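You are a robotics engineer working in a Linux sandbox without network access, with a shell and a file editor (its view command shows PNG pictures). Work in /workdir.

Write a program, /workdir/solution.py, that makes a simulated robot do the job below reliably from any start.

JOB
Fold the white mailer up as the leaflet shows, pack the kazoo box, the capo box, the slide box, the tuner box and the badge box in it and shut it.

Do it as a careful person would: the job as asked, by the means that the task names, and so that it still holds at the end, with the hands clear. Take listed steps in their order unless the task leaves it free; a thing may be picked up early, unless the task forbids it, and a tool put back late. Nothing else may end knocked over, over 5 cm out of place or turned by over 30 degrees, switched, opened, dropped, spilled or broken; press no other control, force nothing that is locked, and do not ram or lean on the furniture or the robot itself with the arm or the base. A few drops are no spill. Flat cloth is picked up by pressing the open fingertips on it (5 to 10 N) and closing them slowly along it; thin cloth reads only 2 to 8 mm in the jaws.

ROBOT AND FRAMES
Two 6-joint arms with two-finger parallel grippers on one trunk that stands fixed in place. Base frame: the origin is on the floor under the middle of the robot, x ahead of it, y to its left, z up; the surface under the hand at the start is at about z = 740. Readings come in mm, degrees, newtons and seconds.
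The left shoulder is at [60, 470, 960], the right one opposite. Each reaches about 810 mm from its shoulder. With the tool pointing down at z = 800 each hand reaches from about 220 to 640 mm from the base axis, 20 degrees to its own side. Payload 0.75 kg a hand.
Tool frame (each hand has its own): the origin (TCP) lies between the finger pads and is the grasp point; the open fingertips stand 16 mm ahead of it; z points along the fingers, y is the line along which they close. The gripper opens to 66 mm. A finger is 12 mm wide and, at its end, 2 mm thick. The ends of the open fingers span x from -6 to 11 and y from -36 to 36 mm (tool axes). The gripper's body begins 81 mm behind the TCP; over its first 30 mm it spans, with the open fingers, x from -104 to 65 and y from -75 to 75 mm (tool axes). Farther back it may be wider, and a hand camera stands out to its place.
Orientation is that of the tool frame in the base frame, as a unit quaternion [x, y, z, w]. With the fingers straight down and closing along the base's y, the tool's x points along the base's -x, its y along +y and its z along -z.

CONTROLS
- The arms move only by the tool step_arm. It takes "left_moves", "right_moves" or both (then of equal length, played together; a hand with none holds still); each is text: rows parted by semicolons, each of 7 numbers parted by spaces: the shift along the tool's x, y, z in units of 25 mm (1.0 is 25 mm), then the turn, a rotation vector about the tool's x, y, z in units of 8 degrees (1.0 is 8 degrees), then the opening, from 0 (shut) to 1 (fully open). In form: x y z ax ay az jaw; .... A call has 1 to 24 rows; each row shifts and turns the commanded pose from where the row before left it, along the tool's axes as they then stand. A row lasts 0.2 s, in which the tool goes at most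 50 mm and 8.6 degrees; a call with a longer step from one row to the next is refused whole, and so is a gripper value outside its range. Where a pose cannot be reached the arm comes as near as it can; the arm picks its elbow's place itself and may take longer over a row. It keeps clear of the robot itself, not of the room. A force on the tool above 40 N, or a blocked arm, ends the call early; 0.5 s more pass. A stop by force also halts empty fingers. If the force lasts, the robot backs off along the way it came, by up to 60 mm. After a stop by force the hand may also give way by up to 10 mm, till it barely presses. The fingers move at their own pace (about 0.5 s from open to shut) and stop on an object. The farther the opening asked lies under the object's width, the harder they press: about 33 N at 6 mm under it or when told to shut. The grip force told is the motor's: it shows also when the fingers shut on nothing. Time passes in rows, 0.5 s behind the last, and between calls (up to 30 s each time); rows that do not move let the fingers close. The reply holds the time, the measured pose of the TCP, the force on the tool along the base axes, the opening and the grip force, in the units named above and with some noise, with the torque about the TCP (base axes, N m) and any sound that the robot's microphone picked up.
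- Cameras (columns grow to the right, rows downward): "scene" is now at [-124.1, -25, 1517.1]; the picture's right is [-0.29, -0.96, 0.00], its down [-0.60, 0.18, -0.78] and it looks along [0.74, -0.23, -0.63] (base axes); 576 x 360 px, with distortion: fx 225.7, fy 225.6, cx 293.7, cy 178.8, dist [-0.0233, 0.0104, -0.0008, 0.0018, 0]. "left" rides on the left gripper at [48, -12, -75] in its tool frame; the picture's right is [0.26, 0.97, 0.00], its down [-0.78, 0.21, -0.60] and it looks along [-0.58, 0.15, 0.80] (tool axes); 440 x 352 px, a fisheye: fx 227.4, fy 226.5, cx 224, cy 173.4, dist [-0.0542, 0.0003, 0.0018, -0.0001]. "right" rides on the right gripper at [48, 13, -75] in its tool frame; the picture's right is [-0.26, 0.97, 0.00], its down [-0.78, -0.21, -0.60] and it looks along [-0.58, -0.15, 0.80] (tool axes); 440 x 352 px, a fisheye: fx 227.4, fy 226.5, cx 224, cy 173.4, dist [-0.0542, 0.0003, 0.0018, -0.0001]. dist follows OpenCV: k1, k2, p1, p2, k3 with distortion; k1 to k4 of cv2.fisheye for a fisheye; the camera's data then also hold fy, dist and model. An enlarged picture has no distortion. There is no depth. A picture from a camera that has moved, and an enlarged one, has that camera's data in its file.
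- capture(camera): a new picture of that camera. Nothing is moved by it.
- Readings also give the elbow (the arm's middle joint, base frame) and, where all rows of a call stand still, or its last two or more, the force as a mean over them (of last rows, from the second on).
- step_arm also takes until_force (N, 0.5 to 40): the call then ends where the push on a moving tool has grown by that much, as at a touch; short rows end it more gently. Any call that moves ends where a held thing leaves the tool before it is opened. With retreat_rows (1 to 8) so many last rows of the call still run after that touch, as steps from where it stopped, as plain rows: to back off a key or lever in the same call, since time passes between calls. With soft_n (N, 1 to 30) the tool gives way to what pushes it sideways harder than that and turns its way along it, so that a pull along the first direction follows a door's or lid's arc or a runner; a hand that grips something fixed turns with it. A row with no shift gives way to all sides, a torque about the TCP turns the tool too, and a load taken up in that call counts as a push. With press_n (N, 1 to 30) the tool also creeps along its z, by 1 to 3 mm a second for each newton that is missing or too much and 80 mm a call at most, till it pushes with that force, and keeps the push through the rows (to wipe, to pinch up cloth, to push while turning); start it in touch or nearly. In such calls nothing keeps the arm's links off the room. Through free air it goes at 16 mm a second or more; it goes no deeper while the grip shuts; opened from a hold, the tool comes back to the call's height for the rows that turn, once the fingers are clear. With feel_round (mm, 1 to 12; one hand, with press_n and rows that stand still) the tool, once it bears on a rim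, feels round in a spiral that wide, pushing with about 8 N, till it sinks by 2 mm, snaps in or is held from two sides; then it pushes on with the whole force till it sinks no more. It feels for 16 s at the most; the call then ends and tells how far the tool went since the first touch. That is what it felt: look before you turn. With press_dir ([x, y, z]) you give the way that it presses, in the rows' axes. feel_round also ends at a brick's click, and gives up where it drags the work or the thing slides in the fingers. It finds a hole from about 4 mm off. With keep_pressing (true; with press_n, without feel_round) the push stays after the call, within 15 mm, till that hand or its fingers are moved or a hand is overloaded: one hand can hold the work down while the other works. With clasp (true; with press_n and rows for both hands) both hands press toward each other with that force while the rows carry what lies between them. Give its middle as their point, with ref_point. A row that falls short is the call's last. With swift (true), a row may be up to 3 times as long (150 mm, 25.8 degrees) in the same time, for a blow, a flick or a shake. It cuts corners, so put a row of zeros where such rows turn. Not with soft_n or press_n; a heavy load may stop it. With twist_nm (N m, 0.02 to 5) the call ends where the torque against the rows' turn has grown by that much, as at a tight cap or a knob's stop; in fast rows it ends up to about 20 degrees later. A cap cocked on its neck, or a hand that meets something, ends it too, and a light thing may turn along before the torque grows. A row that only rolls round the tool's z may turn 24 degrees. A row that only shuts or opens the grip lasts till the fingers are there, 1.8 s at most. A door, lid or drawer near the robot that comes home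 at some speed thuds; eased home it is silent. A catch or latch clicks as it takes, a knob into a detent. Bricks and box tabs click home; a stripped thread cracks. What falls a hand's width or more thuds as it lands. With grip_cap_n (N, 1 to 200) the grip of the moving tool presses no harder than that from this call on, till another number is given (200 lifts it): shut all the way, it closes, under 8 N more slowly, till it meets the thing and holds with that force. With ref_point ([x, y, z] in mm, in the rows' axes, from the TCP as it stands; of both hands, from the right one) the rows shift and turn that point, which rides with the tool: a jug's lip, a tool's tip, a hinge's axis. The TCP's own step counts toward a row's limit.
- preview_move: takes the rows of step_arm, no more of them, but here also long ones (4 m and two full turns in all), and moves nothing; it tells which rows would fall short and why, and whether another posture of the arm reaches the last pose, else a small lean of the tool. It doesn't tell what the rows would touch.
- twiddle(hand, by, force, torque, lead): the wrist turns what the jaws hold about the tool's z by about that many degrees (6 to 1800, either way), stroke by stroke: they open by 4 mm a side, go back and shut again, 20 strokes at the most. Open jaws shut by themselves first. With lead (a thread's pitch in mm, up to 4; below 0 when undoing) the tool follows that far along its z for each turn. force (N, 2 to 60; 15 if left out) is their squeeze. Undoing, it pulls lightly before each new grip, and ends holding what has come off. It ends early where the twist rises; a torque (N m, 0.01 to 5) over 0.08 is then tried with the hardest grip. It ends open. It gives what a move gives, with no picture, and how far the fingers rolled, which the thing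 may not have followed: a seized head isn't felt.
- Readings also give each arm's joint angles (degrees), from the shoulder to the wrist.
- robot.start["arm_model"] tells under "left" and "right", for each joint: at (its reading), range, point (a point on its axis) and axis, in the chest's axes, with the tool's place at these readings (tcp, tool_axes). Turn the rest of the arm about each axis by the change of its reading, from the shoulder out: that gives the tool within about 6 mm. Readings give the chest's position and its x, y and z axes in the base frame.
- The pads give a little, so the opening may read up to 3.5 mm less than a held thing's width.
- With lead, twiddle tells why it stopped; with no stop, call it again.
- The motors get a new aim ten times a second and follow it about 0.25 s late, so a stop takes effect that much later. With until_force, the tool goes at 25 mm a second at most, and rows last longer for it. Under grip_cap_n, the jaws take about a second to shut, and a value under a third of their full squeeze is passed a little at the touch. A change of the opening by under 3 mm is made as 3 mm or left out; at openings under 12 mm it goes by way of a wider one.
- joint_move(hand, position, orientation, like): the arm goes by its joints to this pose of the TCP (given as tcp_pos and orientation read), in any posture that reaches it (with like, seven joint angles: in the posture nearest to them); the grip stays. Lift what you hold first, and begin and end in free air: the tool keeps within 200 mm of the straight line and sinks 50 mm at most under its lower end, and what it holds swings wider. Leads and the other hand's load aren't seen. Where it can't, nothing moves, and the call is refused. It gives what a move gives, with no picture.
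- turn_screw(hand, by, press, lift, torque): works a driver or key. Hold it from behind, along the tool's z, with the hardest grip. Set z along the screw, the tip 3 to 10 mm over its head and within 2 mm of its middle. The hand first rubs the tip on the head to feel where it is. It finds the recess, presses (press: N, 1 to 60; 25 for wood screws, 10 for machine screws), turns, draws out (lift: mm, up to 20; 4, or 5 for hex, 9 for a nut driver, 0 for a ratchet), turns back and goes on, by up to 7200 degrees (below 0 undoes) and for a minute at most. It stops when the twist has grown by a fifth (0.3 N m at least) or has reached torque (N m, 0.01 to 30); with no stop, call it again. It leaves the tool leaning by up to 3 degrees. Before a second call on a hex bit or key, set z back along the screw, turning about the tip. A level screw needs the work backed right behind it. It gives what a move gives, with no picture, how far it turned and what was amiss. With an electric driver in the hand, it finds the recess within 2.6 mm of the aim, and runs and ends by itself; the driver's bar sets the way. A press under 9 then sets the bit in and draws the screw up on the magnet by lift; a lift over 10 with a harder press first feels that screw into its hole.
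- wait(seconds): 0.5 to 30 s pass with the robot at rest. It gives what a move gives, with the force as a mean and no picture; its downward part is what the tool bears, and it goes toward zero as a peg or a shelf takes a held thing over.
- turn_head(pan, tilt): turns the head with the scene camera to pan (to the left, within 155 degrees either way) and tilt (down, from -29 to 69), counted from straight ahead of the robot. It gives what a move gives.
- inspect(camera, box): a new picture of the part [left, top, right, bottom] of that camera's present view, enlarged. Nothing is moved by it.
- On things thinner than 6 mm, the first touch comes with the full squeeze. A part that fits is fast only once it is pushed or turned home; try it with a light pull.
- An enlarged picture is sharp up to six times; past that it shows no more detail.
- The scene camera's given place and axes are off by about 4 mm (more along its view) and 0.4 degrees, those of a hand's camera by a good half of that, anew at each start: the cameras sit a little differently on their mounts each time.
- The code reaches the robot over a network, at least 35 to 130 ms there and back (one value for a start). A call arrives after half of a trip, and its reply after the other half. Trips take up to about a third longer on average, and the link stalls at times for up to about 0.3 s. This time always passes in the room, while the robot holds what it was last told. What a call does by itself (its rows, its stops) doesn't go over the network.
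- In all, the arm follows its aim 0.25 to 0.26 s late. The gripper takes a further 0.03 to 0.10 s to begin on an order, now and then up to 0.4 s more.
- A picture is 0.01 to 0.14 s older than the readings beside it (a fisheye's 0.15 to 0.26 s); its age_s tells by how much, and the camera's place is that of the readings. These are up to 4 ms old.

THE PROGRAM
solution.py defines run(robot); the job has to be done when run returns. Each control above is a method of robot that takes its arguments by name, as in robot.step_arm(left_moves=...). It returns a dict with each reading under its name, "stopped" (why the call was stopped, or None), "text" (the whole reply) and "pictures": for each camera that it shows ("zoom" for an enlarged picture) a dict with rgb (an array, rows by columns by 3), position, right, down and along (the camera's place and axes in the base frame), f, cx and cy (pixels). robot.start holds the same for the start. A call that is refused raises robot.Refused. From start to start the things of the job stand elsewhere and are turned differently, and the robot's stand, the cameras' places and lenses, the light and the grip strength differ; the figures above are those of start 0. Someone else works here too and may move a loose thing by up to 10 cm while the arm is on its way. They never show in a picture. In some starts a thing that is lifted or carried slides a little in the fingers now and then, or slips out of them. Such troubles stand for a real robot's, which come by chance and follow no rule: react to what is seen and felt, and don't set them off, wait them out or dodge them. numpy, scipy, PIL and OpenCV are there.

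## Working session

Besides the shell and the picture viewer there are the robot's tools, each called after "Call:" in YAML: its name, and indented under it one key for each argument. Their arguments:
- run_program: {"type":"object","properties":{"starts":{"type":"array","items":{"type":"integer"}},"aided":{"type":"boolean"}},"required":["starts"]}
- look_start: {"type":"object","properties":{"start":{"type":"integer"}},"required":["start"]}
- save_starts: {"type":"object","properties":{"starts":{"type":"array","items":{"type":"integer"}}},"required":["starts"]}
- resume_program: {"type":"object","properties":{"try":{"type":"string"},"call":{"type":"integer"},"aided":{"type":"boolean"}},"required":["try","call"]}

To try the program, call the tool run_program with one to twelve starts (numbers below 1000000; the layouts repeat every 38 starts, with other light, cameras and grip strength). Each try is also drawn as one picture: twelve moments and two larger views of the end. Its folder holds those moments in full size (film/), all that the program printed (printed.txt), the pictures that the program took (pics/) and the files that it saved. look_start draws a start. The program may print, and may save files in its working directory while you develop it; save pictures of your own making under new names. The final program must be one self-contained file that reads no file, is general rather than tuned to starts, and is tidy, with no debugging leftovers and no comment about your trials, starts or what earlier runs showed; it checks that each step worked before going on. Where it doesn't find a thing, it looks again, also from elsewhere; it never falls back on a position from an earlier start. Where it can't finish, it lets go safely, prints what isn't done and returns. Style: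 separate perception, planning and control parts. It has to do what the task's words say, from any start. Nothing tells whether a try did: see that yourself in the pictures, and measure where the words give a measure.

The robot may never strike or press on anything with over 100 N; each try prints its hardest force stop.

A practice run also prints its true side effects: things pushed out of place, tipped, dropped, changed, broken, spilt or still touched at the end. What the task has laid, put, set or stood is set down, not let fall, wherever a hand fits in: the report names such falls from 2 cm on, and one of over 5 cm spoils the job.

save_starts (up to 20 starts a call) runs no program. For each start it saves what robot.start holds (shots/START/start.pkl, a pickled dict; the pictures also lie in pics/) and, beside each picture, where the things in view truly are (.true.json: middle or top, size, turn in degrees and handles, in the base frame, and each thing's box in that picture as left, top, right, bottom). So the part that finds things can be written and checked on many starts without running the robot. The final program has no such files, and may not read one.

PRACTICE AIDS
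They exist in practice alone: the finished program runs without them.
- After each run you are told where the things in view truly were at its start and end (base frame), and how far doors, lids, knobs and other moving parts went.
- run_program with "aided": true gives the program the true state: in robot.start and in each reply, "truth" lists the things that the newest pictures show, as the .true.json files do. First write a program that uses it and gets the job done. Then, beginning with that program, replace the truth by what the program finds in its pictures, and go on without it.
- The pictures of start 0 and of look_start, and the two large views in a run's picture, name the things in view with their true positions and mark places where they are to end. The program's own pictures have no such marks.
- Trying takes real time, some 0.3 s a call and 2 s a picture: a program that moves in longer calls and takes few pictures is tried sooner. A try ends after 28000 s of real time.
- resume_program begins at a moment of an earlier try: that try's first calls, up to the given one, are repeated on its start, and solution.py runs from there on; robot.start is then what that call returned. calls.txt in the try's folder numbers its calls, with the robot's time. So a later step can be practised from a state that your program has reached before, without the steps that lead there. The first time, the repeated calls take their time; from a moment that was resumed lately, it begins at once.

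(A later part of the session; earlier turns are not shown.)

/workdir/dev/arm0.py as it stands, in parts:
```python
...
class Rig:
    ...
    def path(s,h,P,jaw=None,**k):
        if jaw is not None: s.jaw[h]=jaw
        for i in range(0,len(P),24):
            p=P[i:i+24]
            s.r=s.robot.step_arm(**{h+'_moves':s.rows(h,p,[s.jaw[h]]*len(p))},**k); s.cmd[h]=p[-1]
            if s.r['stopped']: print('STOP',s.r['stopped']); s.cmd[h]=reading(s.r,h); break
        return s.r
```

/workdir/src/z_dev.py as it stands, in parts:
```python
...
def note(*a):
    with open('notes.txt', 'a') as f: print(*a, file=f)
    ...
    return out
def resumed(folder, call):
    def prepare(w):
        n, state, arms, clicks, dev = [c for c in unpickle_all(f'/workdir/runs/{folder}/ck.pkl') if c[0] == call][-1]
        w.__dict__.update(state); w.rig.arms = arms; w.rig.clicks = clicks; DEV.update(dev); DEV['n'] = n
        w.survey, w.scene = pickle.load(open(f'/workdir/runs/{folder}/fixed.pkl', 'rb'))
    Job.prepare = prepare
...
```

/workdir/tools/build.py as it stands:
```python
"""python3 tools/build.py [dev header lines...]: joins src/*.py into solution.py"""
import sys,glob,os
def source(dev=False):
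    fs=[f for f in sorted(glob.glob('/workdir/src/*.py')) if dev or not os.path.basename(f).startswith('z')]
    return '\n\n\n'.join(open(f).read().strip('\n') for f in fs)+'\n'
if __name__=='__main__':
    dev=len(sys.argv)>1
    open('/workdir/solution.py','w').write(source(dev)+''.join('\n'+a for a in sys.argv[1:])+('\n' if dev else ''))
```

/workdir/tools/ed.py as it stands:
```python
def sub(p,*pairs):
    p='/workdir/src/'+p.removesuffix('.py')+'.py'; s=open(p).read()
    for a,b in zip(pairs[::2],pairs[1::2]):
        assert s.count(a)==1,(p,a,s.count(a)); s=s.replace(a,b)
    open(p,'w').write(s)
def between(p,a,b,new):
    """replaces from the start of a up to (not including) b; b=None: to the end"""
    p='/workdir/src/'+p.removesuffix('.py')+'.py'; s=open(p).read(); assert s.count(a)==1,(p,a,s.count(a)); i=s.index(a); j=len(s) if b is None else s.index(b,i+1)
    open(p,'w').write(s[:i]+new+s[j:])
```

View /workdir/runs/072_start0/film.png

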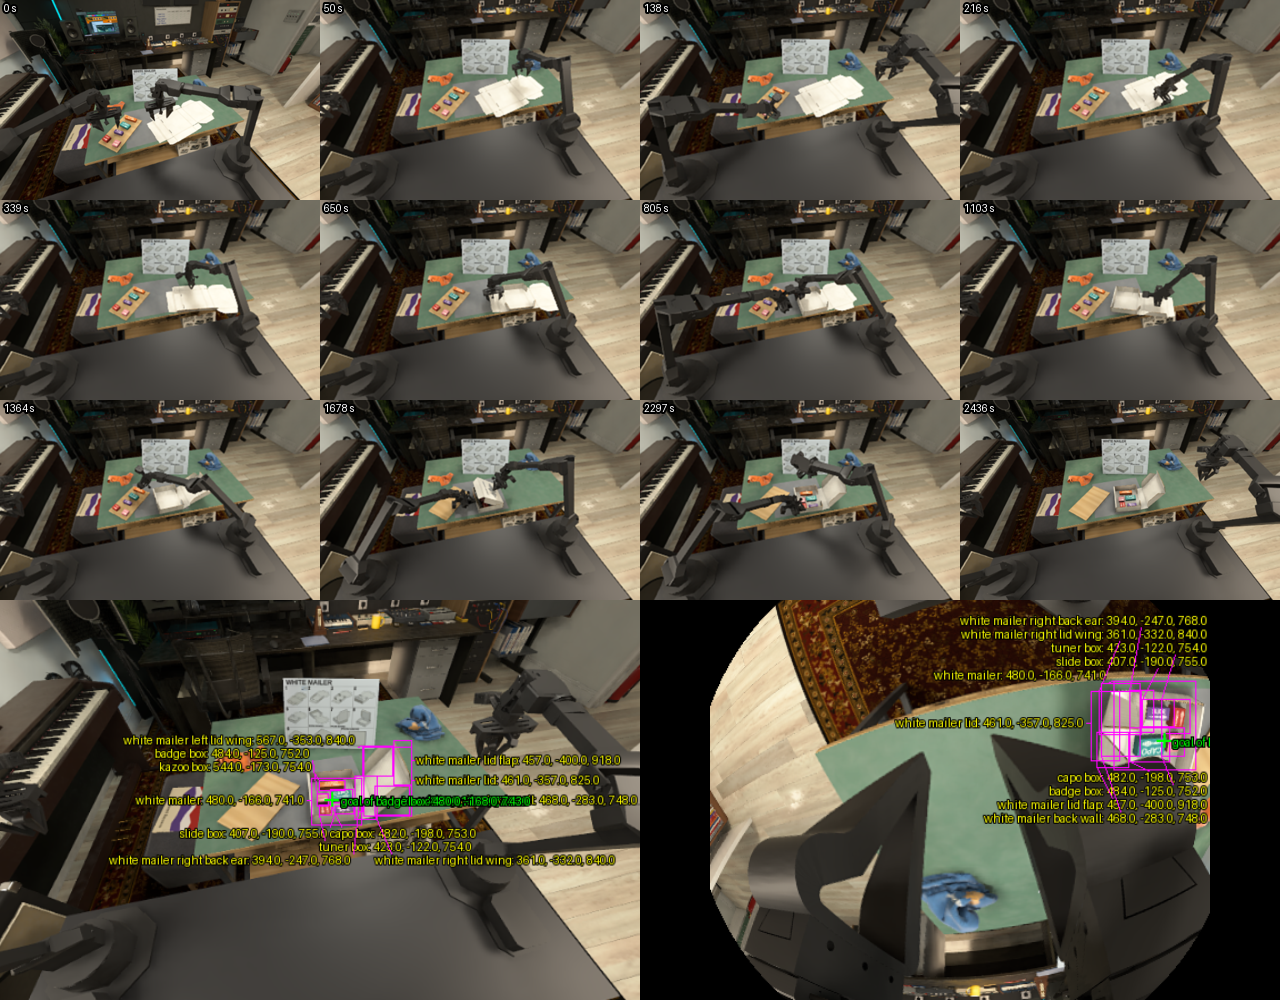

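```bash
cd /workdir; python3 - <<'E'
import sys; sys.path.insert(0,'tools')
from ed import *
sub('src/z_dev.py','''def resumed(folder, call):
    def prepare(w):
''','''def resumed(*pairs):
    def prepare(w):
        when = lambda folder, call: [float(l.split()[1]) for l in open(f'/workdir/runs/{folder}/calls.txt') if l.split()[0] == str(call)][0]
        folder, call = min(zip(pairs[::2], pairs[1::2]), key=lambda p: abs(when(*p) - w.rig.reply['t'])); note('resumed', folder, call)
''')
E
sed -n 950,956p runs/072_start0/calls.txt; cat tools/sh.py; python3 tools/build.py "resumed('072_start0',952,'072_start11',1061,'072_start21',930)" "only(1)" "film('close_lid',['back wall','lid','flap','near wing','far wing'],4,8)"
```

```text
950 1643.1 s inspect
951 1643.2 s inspect
952 1643.3 s inspect
953 1648.6 s step_arm
954 1654.2 s step_arm
955 1654.3 s inspect
956 1654.4 s inspect
"""sh.py RUN call call ...: montage of the pictures taken at (or first after) these calls"""
from S import *
D=glob.glob(f'/workdir/runs/{sys.argv[1]}*')[0]+'/'; m=picmap(D); ims=[]
for c in sys.argv[2:]:
    k=min(k for k in m if k>=int(c)); im=cv2.resize(cv2.imread(m[k]),(576,360)); cv2.putText(im,str(k),(5,20),0,.6,(0,255,255),2); ims.append(im)
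n=2 if len(ims)<=4 else 3
while len(ims)%n: ims.append(ims[0]*0)
im=np.vstack([np.hstack(ims[i:i+n]) for i in range(0,len(ims),n)])
cv2.imwrite('/workdir/view/a.png',im if n==2 else cv2.resize(im,None,fx=.85,fy=.85,interpolation=cv2.INTER_AREA))Traceback (most recent call last):
  File "<stdin>", line 3, in <module>
  File "/workdir/tools/ed.py", line 2, in sub
    p='/workdir/src/'+p.removesuffix('.py')+'.py'; s=open(p).read()
                                                     ~~~~^^^
FileNotFoundError: [Errno 2] No such file or directory: '/workdir/src/src/z_dev.py'
```

```bash
cd /workdir; python3 - <<'E'
import sys; sys.path.insert(0,'tools')
from ed import *
sub('z_dev','''def resumed(folder, call):
    def prepare(w):
''','''def resumed(*pairs):
    def prepare(w):
        when = lambda folder, call: [float(l.split()[1]) for l in open(f'/workdir/runs/{folder}/calls.txt') if l.split()[0] == str(call)][0]
        folder, call = min(zip(pairs[::2], pairs[1::2]), key=lambda p: abs(when(*p) - w.rig.reply['t'])); note('resumed', folder, call)
''')
E
python3 tools/build.py "resumed('072_start0',952,'072_start11',1061,'072_start21',930)" "only(1)" "film('close_lid',['back wall','lid','flap','near wing','far wing'],4,8)"
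```

```text
(no output)
```

Call:
resume_program:
  try: "072_start0"
  call: 952
  aided: true

```text
start 0: the program ran to its end; ended at 1733 s after 91 calls; force stops 0; side effects: none; picture: runs/073_start0/film.png
truly, at the start (base frame, mm): white mailer middle [492.0, -301.0, 741.0], turned -165.0 degrees; kazoo box middle [610.0, 35.0, 760.0], turned -129.0 degrees; white mailer inside top [492.0, -303.0, 743.0], turned -165.0 degrees; capo box middle [556.0, 84.0, 759.0], turned -136.0 degrees; slide box middle [501.0, 133.0, 761.0], turned -127.0 degrees; tuner box middle [473.0, 217.0, 760.0], turned -135.0 degrees; badge box middle [414.0, 151.0, 758.0], turned -128.0 degrees; white mailer right front ear middle [333.0, -222.0, 741.0], turned to -0.0 degrees (shut 90.0, open 0.0); white mailer inner wall middle [446.0, -130.0, 741.0], turned to -0.0 degrees (shut 90.0, open 0.0); white mailer wall top middle [453.0, -158.0, 741.0], turned to -0.0 degrees (shut 90.0, open 0.0); white mailer front wall middle [461.0, -187.0, 741.0], turned to -0.0 degrees (shut 90.0, open 0.0); order board middle [522.0, 114.0, 744.0], turned -132.0 degrees; white mailer right side middle [363.0, -335.0, 741.0], turned to 0.0 degrees (shut 90.0, open 0.0); white mailer left front ear middle [590.0, -153.0, 741.0], turned to -0.0 degrees (shut 90.0, open 0.0); white mailer right back ear middle [393.0, -449.0, 741.0], turned to 0.0 degrees (shut 90.0, open 0.0); white mailer left side middle [620.0, -267.0, 741.0], turned to 0.0 degrees (shut 90.0, open 0.0)
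truly, at the end (base frame, mm): white mailer middle [482.0, -177.0, 741.0], turned -176.0 degrees; kazoo box middle [548.0, -177.0, 754.0], turned -88.0 degrees; capo box middle [491.0, -209.0, 753.0], turned -86.0 degrees; slide box middle [420.0, -221.0, 755.0], turned 94.0 degrees; tuner box middle [417.0, -147.0, 754.0], turned -176.0 degrees; badge box middle [479.0, -139.0, 752.0], turned -86.0 degrees; white mailer right back ear middle [411.0, -270.0, 768.0], turned to 90.5 degrees (shut 90.0, open 0.0); white mailer back wall middle [489.0, -269.0, 768.0], turned to 88.3 degrees (shut 90.0, open 0.0)
truly, parts that move: white mailer right front ear turns from 90 (shut) to 0 (open) degrees: -0 at the start, -3.9 to 115.5 on the way, 89.6 at the end; white mailer inner wall turns from 90 (shut) to 0 (open) degrees: -0 at the start, -1.3 to 108.6 on the way, 97.7 at the end; white mailer wall top turns from 90 (shut) to 0 (open) degrees: -0 at the start, -0.1 to 98.3 on the way, 81.4 at the end; white mailer front wall turns from 90 (shut) to 0 (open) degrees: -0 at the start, -0.2 to 90.5 on the way, 89.5 at the end; white mailer right side turns from 90 (shut) to 0 (open) degrees: 0 at the start, 0 to 135.6 on the way, 89.6 at the end; white mailer left front ear turns from 90 (shut) to 0 (open) degrees: -0 at the start, -7.5 to 118.4 on the way, 89.6 at the end; white mailer right back ear turns from 90 (shut) to 0 (open) degrees: 0 at the start, -4 to 134 on the way, 90.5 at the end; white mailer left side turns from 90 (shut) to 0 (open) degrees: 0 at the start, 0 to 140 on the way, 89.6 at the end
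Stopping: too many attempts. Not done: lid.
```

```bash
cd /workdir; cat runs/073*/notes.txt | cut -c1-200
```

```text
resumed 072_start0 952
close_lid @952 t=1643
    958 at [ 482. -168.] yaw 183 tilt 0 l=-1 fl=70 l [  19. -149.  104.] F[ 5. -4.  2.] r [ -4. 380. 191.] F[11. -8.  1.]
  look 959 (485,-172,182.9) FW=90 wt=81 iw=98 bw=29 fl=70 nw=89 nwg=90 nfe=90 nbe=82 fw=89 fwg=88 ffe=90 fbe=86 
    962 at [ 482. -168.] yaw 183 tilt 0 fl=70 l [  20. -117.   41.] F[ 7. -7.  4.] r [ -4. 381. 191.] F[ 8. -6. -0.]
    964 at [ 482. -168.] yaw 183 tilt 0 fl=70 l [  20. -108.   24.] F[ 7. -9.  4.] r [ -4. 381. 191.] F[ 9. -6.  1.]
    968 at [ 482. -170.] yaw 183 tilt 0 fl=70 l [ 18. -98.  27.] F[  8. -10.   4.] r [ -4. 381. 191.] F[ 7. -4.  1.]
    970 at [ 482. -170.] yaw 183 tilt 0 l=-1 fl=70 l [ 18. -97.  27.] F[ 7. -9.  4.] r [ -4. 347. 106.] F[-2.  2.  2.]
    972 at [ 482. -170.] yaw 183 tilt 0 l=-1 fl=70 nwg=90 fwg=88 l [ 18. -97.  27.] F[ 7. -7.  3.] r [ -4. 274.  76.] F[-10.   5.  -6.]
    976 at [ 482. -170.] yaw 183 tilt 0 l=-0 fl=70 nwg=90 fwg=88 l [ 18. -97.  27.] F[ 4. -6.  3.] r [ -0. 242. 123.] F[-9.  4. -5.]
    978 at [ 482. -171.] yaw 183 tilt 0 l=2 fl=70 nwg=90 fwg=88 l [ 18. -97.  27.] F[ 4. -5.  3.] r [  1. 199. 159.] F[-10.   3.  -4.]
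    980 at [ 482. -171.] yaw 183 tilt 0 l=4 fl=70 nwg=90 fwg=88 l [ 18. -96.  27.] F[ 3. -5.  3.] r [  1. 141. 168.] F[-8.  2. -3.]
    982 at [ 482. -171.] yaw 183 tilt 0 l=6 fl=70 nwg=90 fwg=88 l [ 18. -96.  26.] F[ 4. -5.  3.] r [  1. 110. 167.] F[-9.  2. -2.]
    985 at [ 482. -171.] yaw 183 tilt 0 bw=90 l=11 nwg=90 fwg=88 l [ 18. -96.  26.] F[ 3. -5.  2.] r [  1.  86. 118.] F[-1.  3.  3.]
    987 at [ 482. -171.] yaw 183 tilt 0 bw=90 l=28 nwg=90 fwg=88 l [ 18. -96.  26.] F[ 3. -4.  1.] r [ -1.  70. 106.] F[ 1.  2. -2.]
    990 at [ 482. -170.] yaw 183 tilt 0 bw=90 l=54 nwg=90 l [ 18. -97.  25.] F[ 2. -3.  2.] r [ 0. 50. 90.] F[7. 5. 3.]
    993 at [ 482. -170.] yaw 183 tilt 0 l=67 fl=70 nwg=90 fwg=88 l [ 18. -97.  25.] F[ 2. -4.  2.] r [ 2.  5. 93.] F[9. 6. 1.]
  look 995 (486,-174,183.6) bw=90 l=65 nbe=90 
tuck_flap @997 t=1691
    999 at [ 483. -170.] yaw 183 tilt 0 bw=90 l=64 fl=70 nwg=90 fwg=88 l [  18. -146.   64.] F[ 1. -0. -4.] r [ -1.   1. 100.] F[-7. -3. -1.]
    1001 at [ 483. -170.] yaw 183 tilt 0 bw=90 l=64 fl=70 nwg=90 fwg=88 l [  20. -120.  124.] F[ 1. -0. -5.] r [ -1.   1. 100.] F[-7. -3. -2.]
    1005 at [ 483. -170.] yaw 183 tilt 0 bw=90 l=64 fl=70 nwg=90 fwg=88 l [ 18. -93. 111.] F[  8. -10.   2.] r [ -1.   1. 101.] F[-5. -3. -1.]
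    1007 at [ 483. -170.] yaw 183 tilt 0 bw=90 l=64 fl=83 nwg=90 fwg=88 l [ 17. -83. 106.] F[  8. -11.   3.] r [ -1.   1. 101.] F[-5. -1. -1.]
    1010 at [ 483. -171.] yaw 183 tilt 0 l=70 fl=104 nwg=90 fwg=88 l [ 16. -71. 100.] F[  9. -13.   2.] r [ -1.   1. 102.] F[-5. -1. -1.]
    1013 at [ 483. -175.] yaw 184 tilt 0 l=78 fl=104 nwg=90 fwg=88 l [ 19. -74.  80.] F[-2. -1.  3.] r [-1. -4. 85.] F[5. 5. 4.]
    1015 at [ 483. -175.] yaw 184 tilt 0 l=80 fl=103 nwg=90 fwg=88 l [ 18. -75.  75.] F[-2. -1.  3.] r [-1. -6. 81.] F[3. 4. 3.]
    1017 at [ 483. -177.] yaw 184 tilt 0 l=85 fl=92 nwg=90 fwg=88 l [ 20. -78.  67.] F[-2.  2.  2.] r [ 0. -9. 71.] F[1. 1. 4.]
    1019 at [ 482. -177.] yaw 184 tilt 0 bw=88 l=85 fl=92 nwg=90 fwg=88 l [  21. -143.   97.] F[-8.  8. -4.] r [ 0. -9. 70.] F[-0.  2.  5.]
    1021 at [ 482. -177.] yaw 184 tilt 0 bw=88 l=94 fl=86 nwg=90 l [  21. -143.   97.] F[-8.  7. -4.] r [  2. -10.  51.] F[4. 2. 6.]
    1023 at [ 482. -177.] yaw 184 tilt 0 bw=88 l=94 fl=86 nwg=90 l [  22. -144.   98.] F[-7.  8. -4.] r [  2. -10.  63.] F[ 2.  1. -5.]
    1025 at [ 482. -177.] yaw 184 tilt 0 l=94 fl=86 nwg=90 l [  21. -144.   98.] F[-5.  7. -4.] r [  2. -11. 134.] F[ 1.  1. -6.]
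    1027 at [ 482. -177.] yaw 184 tilt 0 l=94 fl=86 nwg=90 fwg=88 l [ -36. -343.  200.] F[-10.   5.  -2.] r [  2. -12. 135.] F[ 0.  1. -4.]
    1029 at [ 482. -177.] yaw 184 tilt 0 l=94 fl=86 nwg=90 fwg=88 l [  21. -573.  268.] F[-8.  1.  2.] r [  1. -12. 136.] F[-0. -0. -4.]
    1031 at [ 482. -177.] yaw 184 tilt 0 l=94 fl=86 nwg=90 fwg=88 l [ 158. -723.  305.] F[-6. -1.  2.] r [  1. -12. 137.] F[-1. -0. -3.]
    1033 at [ 482. -177.] yaw 184 tilt 0 bw=88 l=94 nwg=90 fwg=88 l [ 160. -723.  304.] F[-7. -0.  2.] r [  5. 125. 210.] F[-11.  -4.   0.]
    1035 at [ 482. -177.] yaw 184 tilt 0 bw=88 l=94 nwg=90 fwg=88 l [ 160. -723.  304.] F[-6. -0.  1.] r [ 66. 247. 268.] F[-10.  -1.   2.]
    1037 at [ 482. -177.] yaw 184 tilt 0 bw=88 l=94 nwg=90 l [ 161. -724.  304.] F[-4. -1.  0.] r [164. 329. 300.] F[-7.  1.  3.]
    1039 at [ 482. -177.] yaw 184 tilt 0 bw=88 l [ 161. -724.  304.] F[-5. -0.  0.] r [219. 352. 305.] F[-6.  1.  3.]
  look 1040 (485,-181,184.3) bw=88 l=94 fl=86 fbe=90 
let_go @1043 t=1732
end 1043 cpu 3
```

```bash
cd /workdir; python3 tools/build.py "resumed('072_start0',952,'072_start11',1061,'072_start21',930)" "only(1)" "film('tuck_flap',['back wall','lid','flap','near wing','far wing','wall top'],0,24)"
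```

```text
(no output)
```

Call:
resume_program:
  try: "072_start0"
  call: 952
  aided: true

```text
start 0: the program ran to its end; ended at 1722 s after 52 calls; force stops 0; side effects: none; picture: runs/074_start0/film.png
truly, at the start (base frame, mm): white mailer middle [492.0, -301.0, 741.0], turned -165.0 degrees; kazoo box middle [610.0, 35.0, 760.0], turned -129.0 degrees; white mailer inside top [492.0, -303.0, 743.0], turned -165.0 degrees; capo box middle [556.0, 84.0, 759.0], turned -136.0 degrees; slide box middle [501.0, 133.0, 761.0], turned -127.0 degrees; tuner box middle [473.0, 217.0, 760.0], turned -135.0 degrees; badge box middle [414.0, 151.0, 758.0], turned -128.0 degrees; white mailer right front ear middle [333.0, -222.0, 741.0], turned to -0.0 degrees (shut 90.0, open 0.0); white mailer inner wall middle [446.0, -130.0, 741.0], turned to -0.0 degrees (shut 90.0, open 0.0); white mailer wall top middle [453.0, -158.0, 741.0], turned to -0.0 degrees (shut 90.0, open 0.0); white mailer front wall middle [461.0, -187.0, 741.0], turned to -0.0 degrees (shut 90.0, open 0.0); order board middle [522.0, 114.0, 744.0], turned -132.0 degrees; white mailer right side middle [363.0, -335.0, 741.0], turned to 0.0 degrees (shut 90.0, open 0.0); white mailer left front ear middle [590.0, -153.0, 741.0], turned to -0.0 degrees (shut 90.0, open 0.0); white mailer right back ear middle [393.0, -449.0, 741.0], turned to 0.0 degrees (shut 90.0, open 0.0); white mailer left side middle [620.0, -267.0, 741.0], turned to 0.0 degrees (shut 90.0, open 0.0)
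truly, at the end (base frame, mm): white mailer middle [484.0, -182.0, 741.0], turned -177.0 degrees; kazoo box middle [550.0, -182.0, 754.0], turned -88.0 degrees; white mailer inside top [484.0, -183.0, 743.0], turned -177.0 degrees; capo box middle [492.0, -213.0, 753.0], turned -87.0 degrees; slide box middle [421.0, -224.0, 755.0], turned 93.0 degrees; tuner box middle [419.0, -150.0, 754.0], turned -177.0 degrees; badge box middle [481.0, -144.0, 752.0], turned -87.0 degrees; white mailer right lid wing middle [387.0, -269.0, 866.0], turned to 89.5 degrees (shut 90.0, open 0.0); white mailer lid flap middle [488.0, -245.0, 963.0], turned to 43.8 degrees (shut 90.0, open 0.0); white mailer lid middle [490.0, -284.0, 867.0], turned to 52.2 degrees (shut 90.0, open 0.0); white mailer right back ear middle [412.0, -275.0, 768.0], turned to 88.3 degrees (shut 90.0, open 0.0); white mailer back wall middle [490.0, -289.0, 763.0], turned to 52.0 degrees (shut 90.0, open 0.0)
truly, parts that move: white mailer right front ear turns from 90 (shut) to 0 (open) degrees: -0 at the start, -0 to 89.9 on the way, 89.6 at the end; white mailer inner wall turns from 90 (shut) to 0 (open) degrees: -0 at the start, -0 to 97.7 on the way, 97.4 at the end; white mailer wall top turns from 90 (shut) to 0 (open) degrees: -0 at the start, -0 to 81.8 on the way, 81.8 at the end; white mailer front wall turns from 90 (shut) to 0 (open) degrees: -0 at the start, -0 to 89.5 on the way, 89.5 at the end; white mailer right side turns from 90 (shut) to 0 (open) degrees: 0 at the start, 0 to 89.1 on the way, 89.1 at the end; white mailer left front ear turns from 90 (shut) to 0 (open) degrees: -0 at the start, -0 to -0 on the way, -0 at the end; white mailer right back ear turns from 90 (shut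) to 0 (open) degrees: 0 at the start, 0 to 90.1 on the way, 88.3 at the end; white mailer left side turns from 90 (shut) to 0 (open) degrees: 0 at the start, 0 to 89 on the way, 89 at the end
lid: the lid stands at 52 degrees only
Stopping: too many attempts. Not done: lid.
```

Call:
resume_program:
  try: "072_start11"
  call: 1061
  aided: true

```text
start 11: the program ran to its end; ended at 1848 s after 53 calls; force stops 0; side effects: none; picture: runs/075_start11/film.png
truly, at the start (base frame, mm): white mailer middle [455.0, -205.0, 741.0], turned 173.0 degrees; kazoo box middle [346.0, 184.0, 760.0], turned 80.0 degrees; white mailer inside top [455.0, -206.0, 743.0], turned 173.0 degrees; capo box middle [417.0, 167.0, 759.0], turned 72.0 degrees; slide box middle [488.0, 149.0, 761.0], turned 82.0 degrees; tuner box middle [553.0, 89.0, 760.0], turned 74.0 degrees; badge box middle [573.0, 174.0, 758.0], turned 81.0 degrees; white mailer right side middle [323.0, -188.0, 741.0], turned to 0.0 degrees (shut 90.0, open 0.0); white mailer right front ear middle [338.0, -71.0, 741.0], turned to -0.0 degrees (shut 90.0, open 0.0); order board middle [461.0, 156.0, 744.0], turned 77.0 degrees; white mailer front wall middle [470.0, -87.0, 741.0], turned to -0.0 degrees (shut 90.0, open 0.0); white mailer right back ear middle [309.0, -304.0, 741.0], turned to 0.0 degrees (shut 90.0, open 0.0); white mailer wall top middle [474.0, -58.0, 741.0], turned to -0.0 degrees (shut 90.0, open 0.0); white mailer inner wall middle [478.0, -28.0, 741.0], turned to -0.0 degrees (shut 90.0, open 0.0); white mailer back wall middle [441.0, -322.0, 741.0], turned to -0.0 degrees (shut 90.0, open 0.0); white mailer left side middle [588.0, -221.0, 741.0],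 turned to 0.0 degrees (shut 90.0, open 0.0)
truly, at the end (base frame, mm): white mailer middle [480.0, -146.0, 741.0], turned -168.0 degrees; kazoo box middle [541.0, -136.0, 754.0], turned 102.0 degrees; white mailer inside top [480.0, -148.0, 743.0], turned -168.0 degrees; capo box middle [490.0, -175.0, 753.0], turned 102.0 degrees; slide box middle [427.0, -201.0, 755.0], turned -78.0 degrees; tuner box middle [413.0, -127.0, 754.0], turned 13.0 degrees; badge box middle [474.0, -112.0, 752.0], turned -79.0 degrees; white mailer right lid wing middle [401.0, -261.0, 870.0], turned to 92.4 degrees (shut 90.0, open 0.0); white mailer lid flap middle [498.0, -232.0, 958.0], turned to 74.9 degrees (shut 90.0, open 0.0); white mailer lid middle [504.0, -261.0, 869.0], turned to 45.1 degrees (shut 90.0, open 0.0); white mailer right back ear middle [423.0, -249.0, 768.0], turned to 88.4 degrees (shut 90.0, open 0.0)
truly, parts that move: white mailer right side turns from 90 (shut) to 0 (open) degrees: 0 at the start, 0 to 143.2 on the way, 89.2 at the end; white mailer right front ear turns from 90 (shut) to 0 (open) degrees: -0 at the start, -16.2 to 120.8 on the way, 89.6 at the end; white mailer front wall turns from 90 (shut) to 0 (open) degrees: -0 at the start, -0.4 to 90.5 on the way, 89.5 at the end; white mailer right back ear turns from 90 (shut) to 0 (open) degrees: 0 at the start, -16.3 to 124.8 on the way, 88.4 at the end; white mailer wall top turns from 90 (shut) to 0 (open) degrees: -0 at the start, -0.1 to 89.5 on the way, 82.6 at the end; white mailer inner wall turns from 90 (shut) to 0 (open) degrees: -0 at the start, -1.4 to 110.1 on the way, 96.6 at the end; white mailer back wall turns from 90 (shut) to 0 (open) degrees: -0 at the start, -1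 to 90.5 on the way, 50.3 at the end; white mailer left side turns from 90 (shut) to 0 (open) degrees: 0 at the start, 0 to 138.8 on the way, 88.6 at the end
lid: the lid stands at 45 degrees only
Stopping: too many attempts. Not done: lid.
```

```bash
cd /workdir; for r in 074 075; do head -18 runs/$r*/notes.txt | cut -c1-170; done
```

```text
resumed 072_start0 952
close_lid @952 t=1643
  look 955 (485,-172,182.9) FW=90 wt=81 iw=98 bw=29 fl=70 nw=89 nwg=90 nfe=90 nbe=82 fw=89 fwg=88 ffe=90 fbe=86 
  look 973 (485,-175,183.4) bw=90 l=67 nbe=90 fbe=90 
tuck_flap @974 t=1685
    976 at [ 482. -171.] yaw 183 tilt 0 bw=90 l=67 fl=70 nwg=90 fwg=88 wt=81 l [  19. -120.  124.] F[ 0. -0. -6.] r [ 1.  1. 95.] F[6. 5. 2.]
    980 at [ 482. -171.] yaw 183 tilt 0 bw=90 l=67 fl=77 nwg=90 fwg=88 wt=81 l [ 17. -84. 105.] F[  9. -11.   2.] r [ 0.  0. 95.] F[6. 4. 1.]
    983 at [ 483. -180.] yaw 183 tilt 0 bw=86 l=75 fl=76 nwg=90 fwg=88 wt=81 l [ 18. -70. 101.] F[  9. -11.   4.] r [ 0.  0. 95.] F[4. 3. 0.]
    986 at [ 483. -182.] yaw 183 tilt 0 bw=86 l=80 fl=75 nwg=90 fwg=88 wt=81 l [ 18. -76.  78.] F[-3.  1.  4.] r [-1. -5. 82.] F[7. 5. 4.]
    988 at [ 484. -182.] yaw 183 tilt 0 l=83 fl=65 nwg=90 fwg=88 wt=81 l [ 18. -80.  66.] F[-1.  1.  4.] r [-2. -9. 72.] F[-1. -1.  5.]
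    990 at [ 484. -182.] yaw 183 tilt 0 l=83 fl=63 nwg=90 fwg=88 wt=82 l [  19. -145.   97.] F[-8.  9. -5.] r [ -1. -10.  71.] F[-1. -0.  4.]
    992 at [ 484. -182.] yaw 183 tilt 0 l=84 fl=43 nwg=90 fwg=88 wt=82 l [  20. -146.   98.] F[-6.  6. -5.] r [  1. -11.  65.] F[ 3.  2. -5.]
    994 at [ 484. -182.] yaw 183 tilt 0 l=64 fl=44 nwg=90 fwg=88 wt=82 l [  20. -146.   98.] F[-6.  6. -4.] r [  1. -11. 133.] F[ 2.  1. -5.]
    996 at [ 484. -182.] yaw 183 tilt 0 l=64 fl=44 nwg=90 fwg=88 wt=82 l [ 161. -724.  306.] F[-6. -0.  1.] r [  0. -12. 136.] F[ 1.  1. -5.]
    998 at [ 484. -182.] yaw 183 tilt 0 bw=52 l=52 fl=44 nwg=90 fwg=88 l [ 162. -724.  306.] F[-4.  0.  0.] r [162. 330. 300.] F[-7.  0.  3.]
    1000 at [ 484. -182.] yaw 183 tilt 0 bw=52 l=52 fl=44 nwg=90 l [ 162. -724.  306.] F[-4. -0.  0.] r [217. 353. 305.] F[-7.  2.  3.]
  look 1001 (487,-186,183.6) bw=52 l=52 fl=44 nbe=88 fbe=88 
SETBACK the lid stands at 52 degrees only
resumed 072_start11 1061
close_lid @1061 t=1772
  look 1064 (465,-139,190.4) FW=90 wt=80 iw=99 bw=30 fl=66 nw=89 nwg=93 nfe=90 nbe=88 fw=89 fwg=88 ffe=90 fbe=89 
  look 1082 (466,-142,191.3) bw=90 l=66 
tuck_flap @1084 t=1813
    1086 at [ 471. -146.] yaw 191 tilt 0 bw=90 l=66 fl=66 nwg=92 fwg=88 wt=80 l [  20. -120.  125.] F[ 0. -1. -5.] r [-0. -2. 99.] F[7. 4. 2.]
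    1090 at [ 471. -146.] yaw 191 tilt 0 bw=90 l=66 fl=75 nwg=92 fwg=88 wt=80 l [ 19. -83. 105.] F[  5. -10.   3.] r [-1. -2. 98.] F[5. 2. 2.]
    1092 at [ 472. -151.] yaw 191 tilt 0 l=73 fl=91 nwg=92 fwg=88 wt=80 l [ 17. -70. 101.] F[  6. -12.   4.] r [-1. -2. 98.] F[4. 2. 1.]
    1095 at [ 473. -153.] yaw 191 tilt 0 l=78 fl=89 nwg=92 fwg=88 wt=80 l [ 18. -75.  78.] F[-2.  2.  3.] r [-2. -9. 86.] F[7. 5. 7.]
    1097 at [ 475. -152.] yaw 192 tilt 0 l=76 fl=91 nwg=92 fwg=88 wt=80 l [ 17. -79.  68.] F[-2.  0.  4.] r [ -4. -11.  86.] F[ 2.  4. 23.]
    1099 at [ 475. -152.] yaw 192 tilt 0 l=74 fl=92 nwg=92 fwg=88 wt=80 l [  19. -143.   98.] F[-4.  8. -5.] r [ -4. -13.  86.] F[ 2.  4. 22.]
    1101 at [ 480. -146.] yaw 192 tilt 0 l=78 fl=75 nwg=92 fwg=88 wt=83 l [  19. -144.   99.] F[-4.  8. -4.] r [ -3. -14.  84.] F[8. 6. 0.]
    1103 at [ 480. -146.] yaw 192 tilt 0 l=63 fl=75 nwg=92 fwg=88 wt=83 l [  19. -144.   99.] F[-4.  6. -5.] r [  2. -13. 134.] F[-1.  0. -6.]
    1105 at [ 480. -146.] yaw 192 tilt 0 l=63 fl=75 nwg=92 fwg=88 wt=83 l [  42. -702.  306.] F[-6. -0.  2.] r [  1. -14. 137.] F[-8. -3. -3.]
    1107 at [ 480. -146.] yaw 192 tilt 0 bw=50 l=45 fl=75 nwg=92 l [  44. -702.  306.] F[-4. -0.  2.] r [215. 347. 301.] F[-8.  2.  2.]
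    1109 at [ 480. -146.] yaw 192 tilt 0 l=45 fl=75 nwg=92 l [  44. -702.  306.] F[-4.  1.  1.] r [262. 360. 305.] F[-7.  2.  3.]
  look 1110 (475,-142,192.3) wt=83 iw=97 bw=50 l=45 fl=75 
SETBACK the lid stands at 45 degrees only
```

```bash
cd /workdir; python3 tools/build.py "resumed('072_start6',224,'072_start6',104)" "only(1)" "trace('fold','',24)"; sed -n 1,75p src/b_arms.py | grep -n -v '^$' | sed -n 1,200p | grep -i -E "stiff|dead|sag|TIP|def |HAND_|FULL" ; grep -n -A12 "def pointing\|def fingertip" src/*.py | cut -d- -f3- | head -40; grep -B3 -A3 -E "STOP|not held|did not get" runs/072_start21/notes.txt | head -90 | cut -c1-130
```

```text
10:FULL_OPENING, FULL_SQUEEZE = 66.0, 200
11:TIP = np.array([2.5, 0, 16])                      # between the fingertips, tool frame
15:HAND_CORNERS = np.vstack([grid((-19, 21), (-75, 75), (-72, -97)), grid([-104], (-22, 22), (-95, -118)),
17:HAND_SPHERES = np.vstack([grid([1], (-54, -27, 0, 27, 54), [-84], [23]), grid([0], [0], (-130, -165, -200), [36]),
21:# The soft joints: give under gravity (deg per N m), under a push (N m per deg), and their dead band (deg).
22:SAG = np.array([0, 0.175, 0.1, 0.5, 0.3, 0])
23:STIFFNESS = np.array([2.9, 4.4, 5.0, 1.0, 2.3, 0.45])
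24:DEAD_BAND = np.array([0.155, 0.55, 0.45, 0.18, 0.28, 0.19])
25:DEAD_BAND_PER_LOAD = np.array([0, 0.42, 0, 0, 0, 0])
28:def links(hand, q):
37:def tool_pose(hand, q):
42:def joint_angles(hand, T):
56:def joint_axes(hand, q):
64:def joint_torques(hand, q, point, force):
70:def gravity_torques(hand, q):
src/b_arms.py:92:def pointing(point, along, closing, part=TIP):
    """The tool pose that puts a part of the hand at a point, with given finger and closing directions."""
    along = unit(along)
    closing = unit(closing - along * np.dot(closing, along))
    R = np.stack([np.cross(closing, along), closing, along], 1)
    return frame(R, point - R @ part)


src/b_arms.py:100:def fingertip(side, opening):
    return TIP + Y * side * (opening / 2 + 0.5)


@dataclass
class Kinematics:
    """One arm's map between joint readings and where its tool really is."""
    hand: str
    offsets: np.ndarray = field(default_factory=lambda: np.zeros(6))
    displacement: np.ndarray = field(default_factory=lambda: np.zeros(3))

    def pose(self, q):
        return shift(*self.displacement) @ tool_pose(self.hand, q + self.offsets)
fold far wall @156 t=271
  look 169 (340,-338,154.8) fw=60 
fold far wall @170 t=298
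STOP call 180 stopped in row 5 (right hand): the force on the tool passed its limit at 40 N (the readings are from after the
SETBACK stopped in row 5 (right hand): the force on the tool passed its limit at 40 N (the reading
let_go @181 t=318
  look 185 (297,-316,156.4) fw=76 
--
  look 427 (408,-218,182.6) wt=80 iw=99 nw=89 ffe=90 
fold near wing @428 t=757
  look 430 (408,-218,182.6)  
STOP call 437 stopped in row 1 (right hand): the force on the tool passed its limit at 42 N (the readings are from after the
SETBACK stopped in row 1 (right hand): the force on the tool passed its limit at 42 N (the reading
let_go @438 t=769
  look 442 (408,-218,182.6)  
--
  level -1.0
  look 466 (409,-218,182.5) nwg=7 
fold near wing @467 t=810
STOP call 473 stopped in row 2 (right hand): the force on the tool passed its limit at 40 N (the readings are from after the
SETBACK stopped in row 2 (right hand): the force on the tool passed its limit at 40 N (the reading
let_go @474 t=818
  look 478 (409,-218,182.4)  
fold near wing @479 t=827
  look 481 (409,-218,182.5)  
STOP call 487 stopped in row 2 (right hand): the force on the tool passed its limit at 46 N (the readings are from after the
SETBACK stopped in row 2 (right hand): the force on the tool passed its limit at 46 N (the reading
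let_go @488 t=839
  look 492 (409,-218,182.4)  
--
  box 833 slide box [412.4  56.2  11.2] 749.0 
  pick slide box right lean 35 to [ 358.7 -244.1  273.2] tray
  box 836 slide box [412.4  56.2  11.2] 749.0 
SETBACK the slide box is not held
let_go @845 t=1458
  look 848 (418,-203,183.2)  
pack_next @849 t=1466
  box 850 slide box [412.7 -25.8  27.2] 749.0  tilt 31
  pick slide box right lean 0 to [ 358.7 -244.1  273.2] tray
  box 853 slide box [412.7 -25.8  27.2] 749.0  tilt 31
SETBACK the fingers did not get down beside the slide box
let_go @857 t=1479
  look 862 (418,-203,183.2)  
pack_next @863 t=1490
--
  look 970 (421,-214,184.7)  
close_lid @971 t=1675
  look 974 (421,-214,184.7)  
STOP call 984 stopped in row 1 (right hand): the force on the tool passed its limit at 49 N (the readings are from after the
SETBACK stopped in row 1 (right hand): the force on the tool passed its limit at 49 N (the reading
let_go @985 t=1702
  look 991 (426,-213,187.6)  
close_lid @992 t=1718
  look 995 (426,-213,187.5)  
STOP call 1004 stopped in row 1 (right hand): the force on the tool passed its limit at 46 N (the readings are from after the
SETBACK stopped in row 1 (right hand): the force on the tool passed its limit at 46 N (the reading
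let_go @1005 t=1744
  look 1011 (430,-212,189.5)  
move_mailer [ 425. -195.  184.] @1012 t=1761
  look 1015 (430,-212,189.6)  
STOP call 1020 stopped in row 4 (right hand): the force on the tool passed its limit at 53 N (the readings are from after the
SETBACK stopped in row 4 (right hand): the force on the tool passed its limit at 53 N (the reading
let_go @1021 t=1776
  look 1026 (430,-211,189.5) bw=48 fl=42 
move_mailer [ 425. -195.  184.] @1027 t=1789
  look 1030 (430,-211,189.5) l=53 fl=47 
STOP call 1035 stopped in row 4 (right hand): the force on the tool passed its limit at 51 N (the readings are from after the
SETBACK stopped in row 4 (right hand): the force on the tool passed its limit at 51 N (the reading
let_go @1036 t=1803
  look 1041 (431,-211,189.4) bw=32 fl=53 
move_mailer [ 425. -195.  184.] @1042 t=1816
  look 1047 (431,-211,189.6)  
STOP call 1054 stopped in row 1 (right hand): the force on the tool passed its limit at 41 N (the readings are from after the
SETBACK stopped in row 1 (right hand): the force on the tool passed its limit at 41 N (the reading
let_go @1055 t=1845
  look 1060 (435,-201,185.5) bw=13 l=47 nwg=85 
```

Call:
resume_program:
  try: "072_start6"
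  call: 224
  aided: true

```text
start 6: the program ran to its end; ended at 384 s after 13 calls; force stops 1, the hardest at 46 N; side effects: none; picture: runs/076_start6/film.png
truly, at the start (base frame, mm): white mailer middle [302.0, -416.0, 741.0], turned 156.0 degrees; kazoo box middle [217.0, 66.0, 760.0], turned 102.0 degrees; white mailer inside top [301.0, -418.0, 743.0], turned 156.0 degrees; capo box middle [289.0, 77.0, 759.0], turned 95.0 degrees; slide box middle [361.0, 88.0, 761.0], turned 104.0 degrees; tuner box middle [444.0, 56.0, 760.0], turned 96.0 degrees; badge box middle [430.0, 143.0, 758.0], turned 103.0 degrees; white mailer front wall middle [350.0, -308.0, 741.0], turned to -0.0 degrees (shut 90.0, open 0.0); order board middle [333.0, 84.0, 744.0], turned 99.0 degrees; white mailer wall top middle [362.0, -281.0, 741.0], turned to -0.0 degrees (shut 90.0, open 0.0); white mailer inner wall middle [374.0, -254.0, 741.0], turned to 0.0 degrees (shut 90.0, open 0.0); white mailer left front ear middle [471.0, -363.0, 741.0], turned to -0.0 degrees (shut 90.0, open 0.0); white mailer right front ear middle [228.0, -255.0, 741.0], turned to -0.0 degrees (shut 90.0, open 0.0); white mailer left side middle [423.0, -471.0, 741.0], turned to 0.0 degrees (shut 90.0, open 0.0); white mailer right side middle [180.0, -362.0, 741.0], turned to 0.0 degrees (shut 90.0, open 0.0); mailer leaflet middle [619.0, -315.0, 873.0], turned -74.0 degrees
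truly, at the end (base frame, mm): white mailer middle [408.0, -399.0, 742.0], turned -172.0 degrees; kazoo box middle [217.0, 66.0, 760.0], turned 102.0 degrees; white mailer inside top [409.0, -401.0, 743.0], turned -172.0 degrees; capo box middle [289.0, 77.0, 759.0], turned 95.0 degrees; slide box middle [361.0, 88.0, 761.0], turned 104.0 degrees; tuner box middle [444.0, 56.0, 760.0], turned 96.0 degrees; badge box middle [430.0, 143.0, 758.0], turned 103.0 degrees; white mailer right back ear middle [293.0, -534.0, 742.0], turned to -0.0 degrees (shut 90.0, open 0.0); white mailer right lid wing middle [319.0, -649.0, 742.0], turned to 0.1 degrees (shut 90.0, open 0.0); white mailer right side middle [276.0, -418.0, 742.0], turned to 0.2 degrees (shut 90.0, open 0.0); white mailer back wall middle [425.0, -516.0, 742.0], turned to -0.3 degrees (shut 90.0, open 0.0); white mailer lid middle [441.0, -628.0, 741.0], turned to 0.2 degrees (shut 90.0, open 0.0); white mailer left back ear middle [536.0, -500.0, 768.0], turned to -1.2 degrees (shut 90.0, open 0.0); white mailer right front ear middle [260.0, -301.0, 742.0], turned to 0.4 degrees (shut 90.0, open 0.0); white mailer left side middle [519.0, -383.0, 768.0], turned to 78.0 degrees (shut 90.0, open 0.0); white mailer lid flap middle [456.0, -736.0, 742.0], turned to 0.0 degrees (shut 90.0, open 0.0)
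truly, parts that move: white mailer front wall turns from 90 (shut) to 0 (open) degrees: -0 at the start, -0 to 0.4 on the way, 0.3 at the end; white mailer wall top turns from 90 (shut) to 0 (open) degrees: -0 at the start, -0.1 to -0 on the way, -0.1 at the end; white mailer inner wall turns from 90 (shut) to 0 (open) degrees: 0 at the start, 0 to 0 on the way, -0 at the end; white mailer left front ear turns from 90 (shut) to 0 (open) degrees: -0 at the start, -10.5 to 0.1 on the way, -0.9 at the end; white mailer right front ear turns from 90 (shut) to 0 (open) degrees: -0 at the start, -0 to 0.4 on the way, 0.4 at the end; white mailer left side turns from 90 (shut) to 0 (open) degrees: 0 at the start, 0 to 139.1 on the way, 78 at the end; white mailer right side turns from 90 (shut) to 0 (open) degrees: 0 at the start, 0 to 0.2 on the way, 0.2 at the end; white mailer back wall turns from 90 (shut) to 0 (open) degrees: -0 at the start, -0.5 to 0.2 on the way, -0.3 at the end
STOP call 231 stopped in row 2 (right hand): the force on the tool passed its limit at 46 N (the readings are from after the
near wall: stopped in row 2 (right hand): the force on the tool passed its limit at 46 N (the reading
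Stopping: too many attempts. Not done: near wall, far front ear, far back ear, near front ear, near back ear, wall top, front wall, latch, far wing, near wing, flap, back wall, packing, lid.
```

Call:
resume_program:
  try: "072_start6"
  call: 104
  aided: true

```text
start 6: the program ran to its end; ended at 203 s after 24 calls; force stops 0; side effects: none; picture: runs/077_start6/film.png
truly, at the start (base frame, mm): white mailer middle [302.0, -416.0, 741.0], turned 156.0 degrees; kazoo box middle [217.0, 66.0, 760.0], turned 102.0 degrees; white mailer inside top [301.0, -418.0, 743.0], turned 156.0 degrees; capo box middle [289.0, 77.0, 759.0], turned 95.0 degrees; slide box middle [361.0, 88.0, 761.0], turned 104.0 degrees; tuner box middle [444.0, 56.0, 760.0], turned 96.0 degrees; badge box middle [430.0, 143.0, 758.0], turned 103.0 degrees; white mailer front wall middle [350.0, -308.0, 741.0], turned to -0.0 degrees (shut 90.0, open 0.0); order board middle [333.0, 84.0, 744.0], turned 99.0 degrees; white mailer wall top middle [362.0, -281.0, 741.0], turned to -0.0 degrees (shut 90.0, open 0.0); white mailer inner wall middle [374.0, -254.0, 741.0], turned to 0.0 degrees (shut 90.0, open 0.0); white mailer left front ear middle [471.0, -363.0, 741.0], turned to -0.0 degrees (shut 90.0, open 0.0); white mailer right front ear middle [228.0, -255.0, 741.0], turned to -0.0 degrees (shut 90.0, open 0.0); white mailer left side middle [423.0, -471.0, 741.0], turned to 0.0 degrees (shut 90.0, open 0.0); white mailer right side middle [180.0, -362.0, 741.0], turned to 0.0 degrees (shut 90.0, open 0.0); mailer leaflet middle [619.0, -315.0, 873.0], turned -74.0 degrees
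truly, at the end (base frame, mm): white mailer middle [297.0, -413.0, 741.0], turned 155.0 degrees; kazoo box middle [217.0, 66.0, 760.0], turned 102.0 degrees; white mailer inside top [296.0, -415.0, 743.0], turned 155.0 degrees; capo box middle [289.0, 77.0, 759.0], turned 95.0 degrees; slide box middle [361.0, 88.0, 761.0], turned 104.0 degrees; tuner box middle [444.0, 56.0, 760.0], turned 96.0 degrees; badge box middle [430.0, 143.0, 758.0], turned 103.0 degrees; white mailer back wall middle [248.0, -521.0, 742.0], turned to 0.1 degrees (shut 90.0, open 0.0); white mailer left back ear middle [369.0, -576.0, 743.0], turned to 0.0 degrees (shut 90.0, open 0.0); white mailer lid middle [201.0, -624.0, 742.0], turned to -0.1 degrees (shut 90.0, open 0.0); white mailer left side middle [418.0, -469.0, 743.0], turned to 3.7 degrees (shut 90.0, open 0.0); white mailer left lid wing middle [311.0, -678.0, 742.0], turned to 0.0 degrees (shut 90.0, open 0.0); white mailer right lid wing middle [88.0, -576.0, 742.0], turned to -0.0 degrees (shut 90.0, open 0.0); white mailer right side middle [176.0, -358.0, 742.0], turned to 0.1 degrees (shut 90.0, open 0.0); white mailer lid flap middle [156.0, -723.0, 742.0], turned to -0.0 degrees (shut 90.0, open 0.0); white mailer front wall middle [346.0, -306.0, 742.0], turned to 0.0 degrees (shut 90.0, open 0.0)
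truly, parts that move: white mailer front wall turns from 90 (shut) to 0 (open) degrees: -0 at the start, -0 to -0 on the way, 0 at the end; white mailer wall top turns from 90 (shut) to 0 (open) degrees: -0 at the start, -0 to -0 on the way, -0 at the end; white mailer inner wall turns from 90 (shut) to 0 (open) degrees: 0 at the start, 0 to 0 on the way, -0 at the end; white mailer left front ear turns from 90 (shut) to 0 (open) degrees: -0 at the start, -0 to -0 on the way, 0 at the end; white mailer right front ear turns from 90 (shut) to 0 (open) degrees: -0 at the start, -0 to -0 on the way, -0 at the end; white mailer left side turns from 90 (shut) to 0 (open) degrees: 0 at the start, 0 to 3.7 on the way, 3.7 at the end; white mailer right side turns from 90 (shut) to 0 (open) degrees: 0 at the start, 0 to 0.1 on the way, 0.1 at the end; white mailer back wall turns from 90 (shut) to 0 (open) degrees: -0 at the start, -0 to 0.1 on the way, 0.1 at the end
Stopping: too many attempts. Not done: near wall, far wall, far front ear, far back ear, near front ear, near back ear, wall top, front wall, latch, far wing, near wing, flap, back wall, packing, lid.
```

```bash
cd /workdir; for r in 076 077; do head -38 runs/$r*/notes.txt | cut -c1-170; done
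```

```text
resumed 072_start6 224
fold near wall @224 t=355
  look 227 (401,-401,188.2) fw=78 
    229 lean -6.2 in [ 7.9 18.8] out [-58.6  11.6] d 65.9 g 0 F [3. 0. 3.] 
    230 lean -6.3 in [7.4 8.5] out [-59.2   1.1] d 66.0 g 0 F [-8. -7. 31.] 
STOP call 231 stopped in row 2 (right hand): the force on the tool passed its limit at 46 N (the readings are from after the
    231 lean -6.4 in [6.8 8.6] out [-59.4   1.2] d 65.6 g 0 F [-2.  1.  9.] 
SETBACK stopped in row 2 (right hand): the force on the tool passed its limit at 46 N (the reading
let_go @232 t=375
  look 236 (401,-401,188.2)  
let_go @237 t=383
end 237 cpu 6
resumed 072_start6 104
fold far wall @104 t=167
  look 106 (295,-418,155.8)  
    108 lean -6.7 in [10.5 19.4] out [-56.   11.5] d 66.0 g 0 F [-3. -2.  3.] 
    109 lean -6.4 in [10.1 17.9] out [-56.5  10.4] d 66.0 g 0 F [-2. -1.  3.] 
    110 lean -6.6 in [ 9.1 18.1] out [-57.5  10.4] d 66.0 g 0 F [7. 3. 1.] 
    111 lean -6.3 in [6.9 7.6] out [-59.2   0.4] d 65.5 g 0 F [7. 3. 8.] 
    112 lean -6.1 in [5.9 6.7] out [-59.1  -0.1] d 64.3 g 0 F [ 8.  4. 21.] 
    113 lean -6.1 in [6.  6.7] out [-59.2  -0.2] d 64.5 g 0 F [ 7.  2. 22.] 
    114 lean -5.5 in [6.9 6.3] out [-59.1  -0.1] d 65.3 g 0 F [-4. -2. 17.] 
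    115 lean -4.8 in [7.  5.5] out [-59.3   0. ] d 65.5 g 0 F [-5. -2. 13.] 
    116 lean -4.5 in [7.  5.2] out [-59.3   0.1] d 65.5 g 0 F [-5. -1. 14.] 
    117 lean -3.9 in [7.2 4.3] out [-59.2  -0.1] d 65.5 g 0 F [-4. -3. 14.] 
    118 lean -3.6 in [7.2 4.1] out [-59.2  -0.1] d 65.5 g 0 F [-4. -1. 15.] 
    119 lean -2.9 in [7.2 3.4] out [-59.2   0.1] d 65.5 g 0 F [-4. -2. 13.] 
    120 lean -2.6 in [7.4 3.1] out [-59.1   0.1] d 65.5 g 0 F [-8. -3. 14.] 
    121 lean -2.1 in [7.2 2.9] out [-59.6   0.5] d 65.8 g 0 F [-8. -3. 13.] 
  level -2.5
    122 lean -2.2 in [7.2 2.9] out [-52.3   0.7] d 58.5 g 10 F [-13.  -3.  15.] 
    123 lean 31.1 in [9.7 3.4] out [-29.6  27.1] d 44.9 g 0 F [-2.  0. 25.] 
    124 lean 7.2 in [9.4 3.1] out [-56.6  11.4] d 65.5 g 0 F [ 8.  4. 17.] 
  look 126 (290,-415,155.4) fw=4 
let_go @127 t=199
end 128 cpu 3
```

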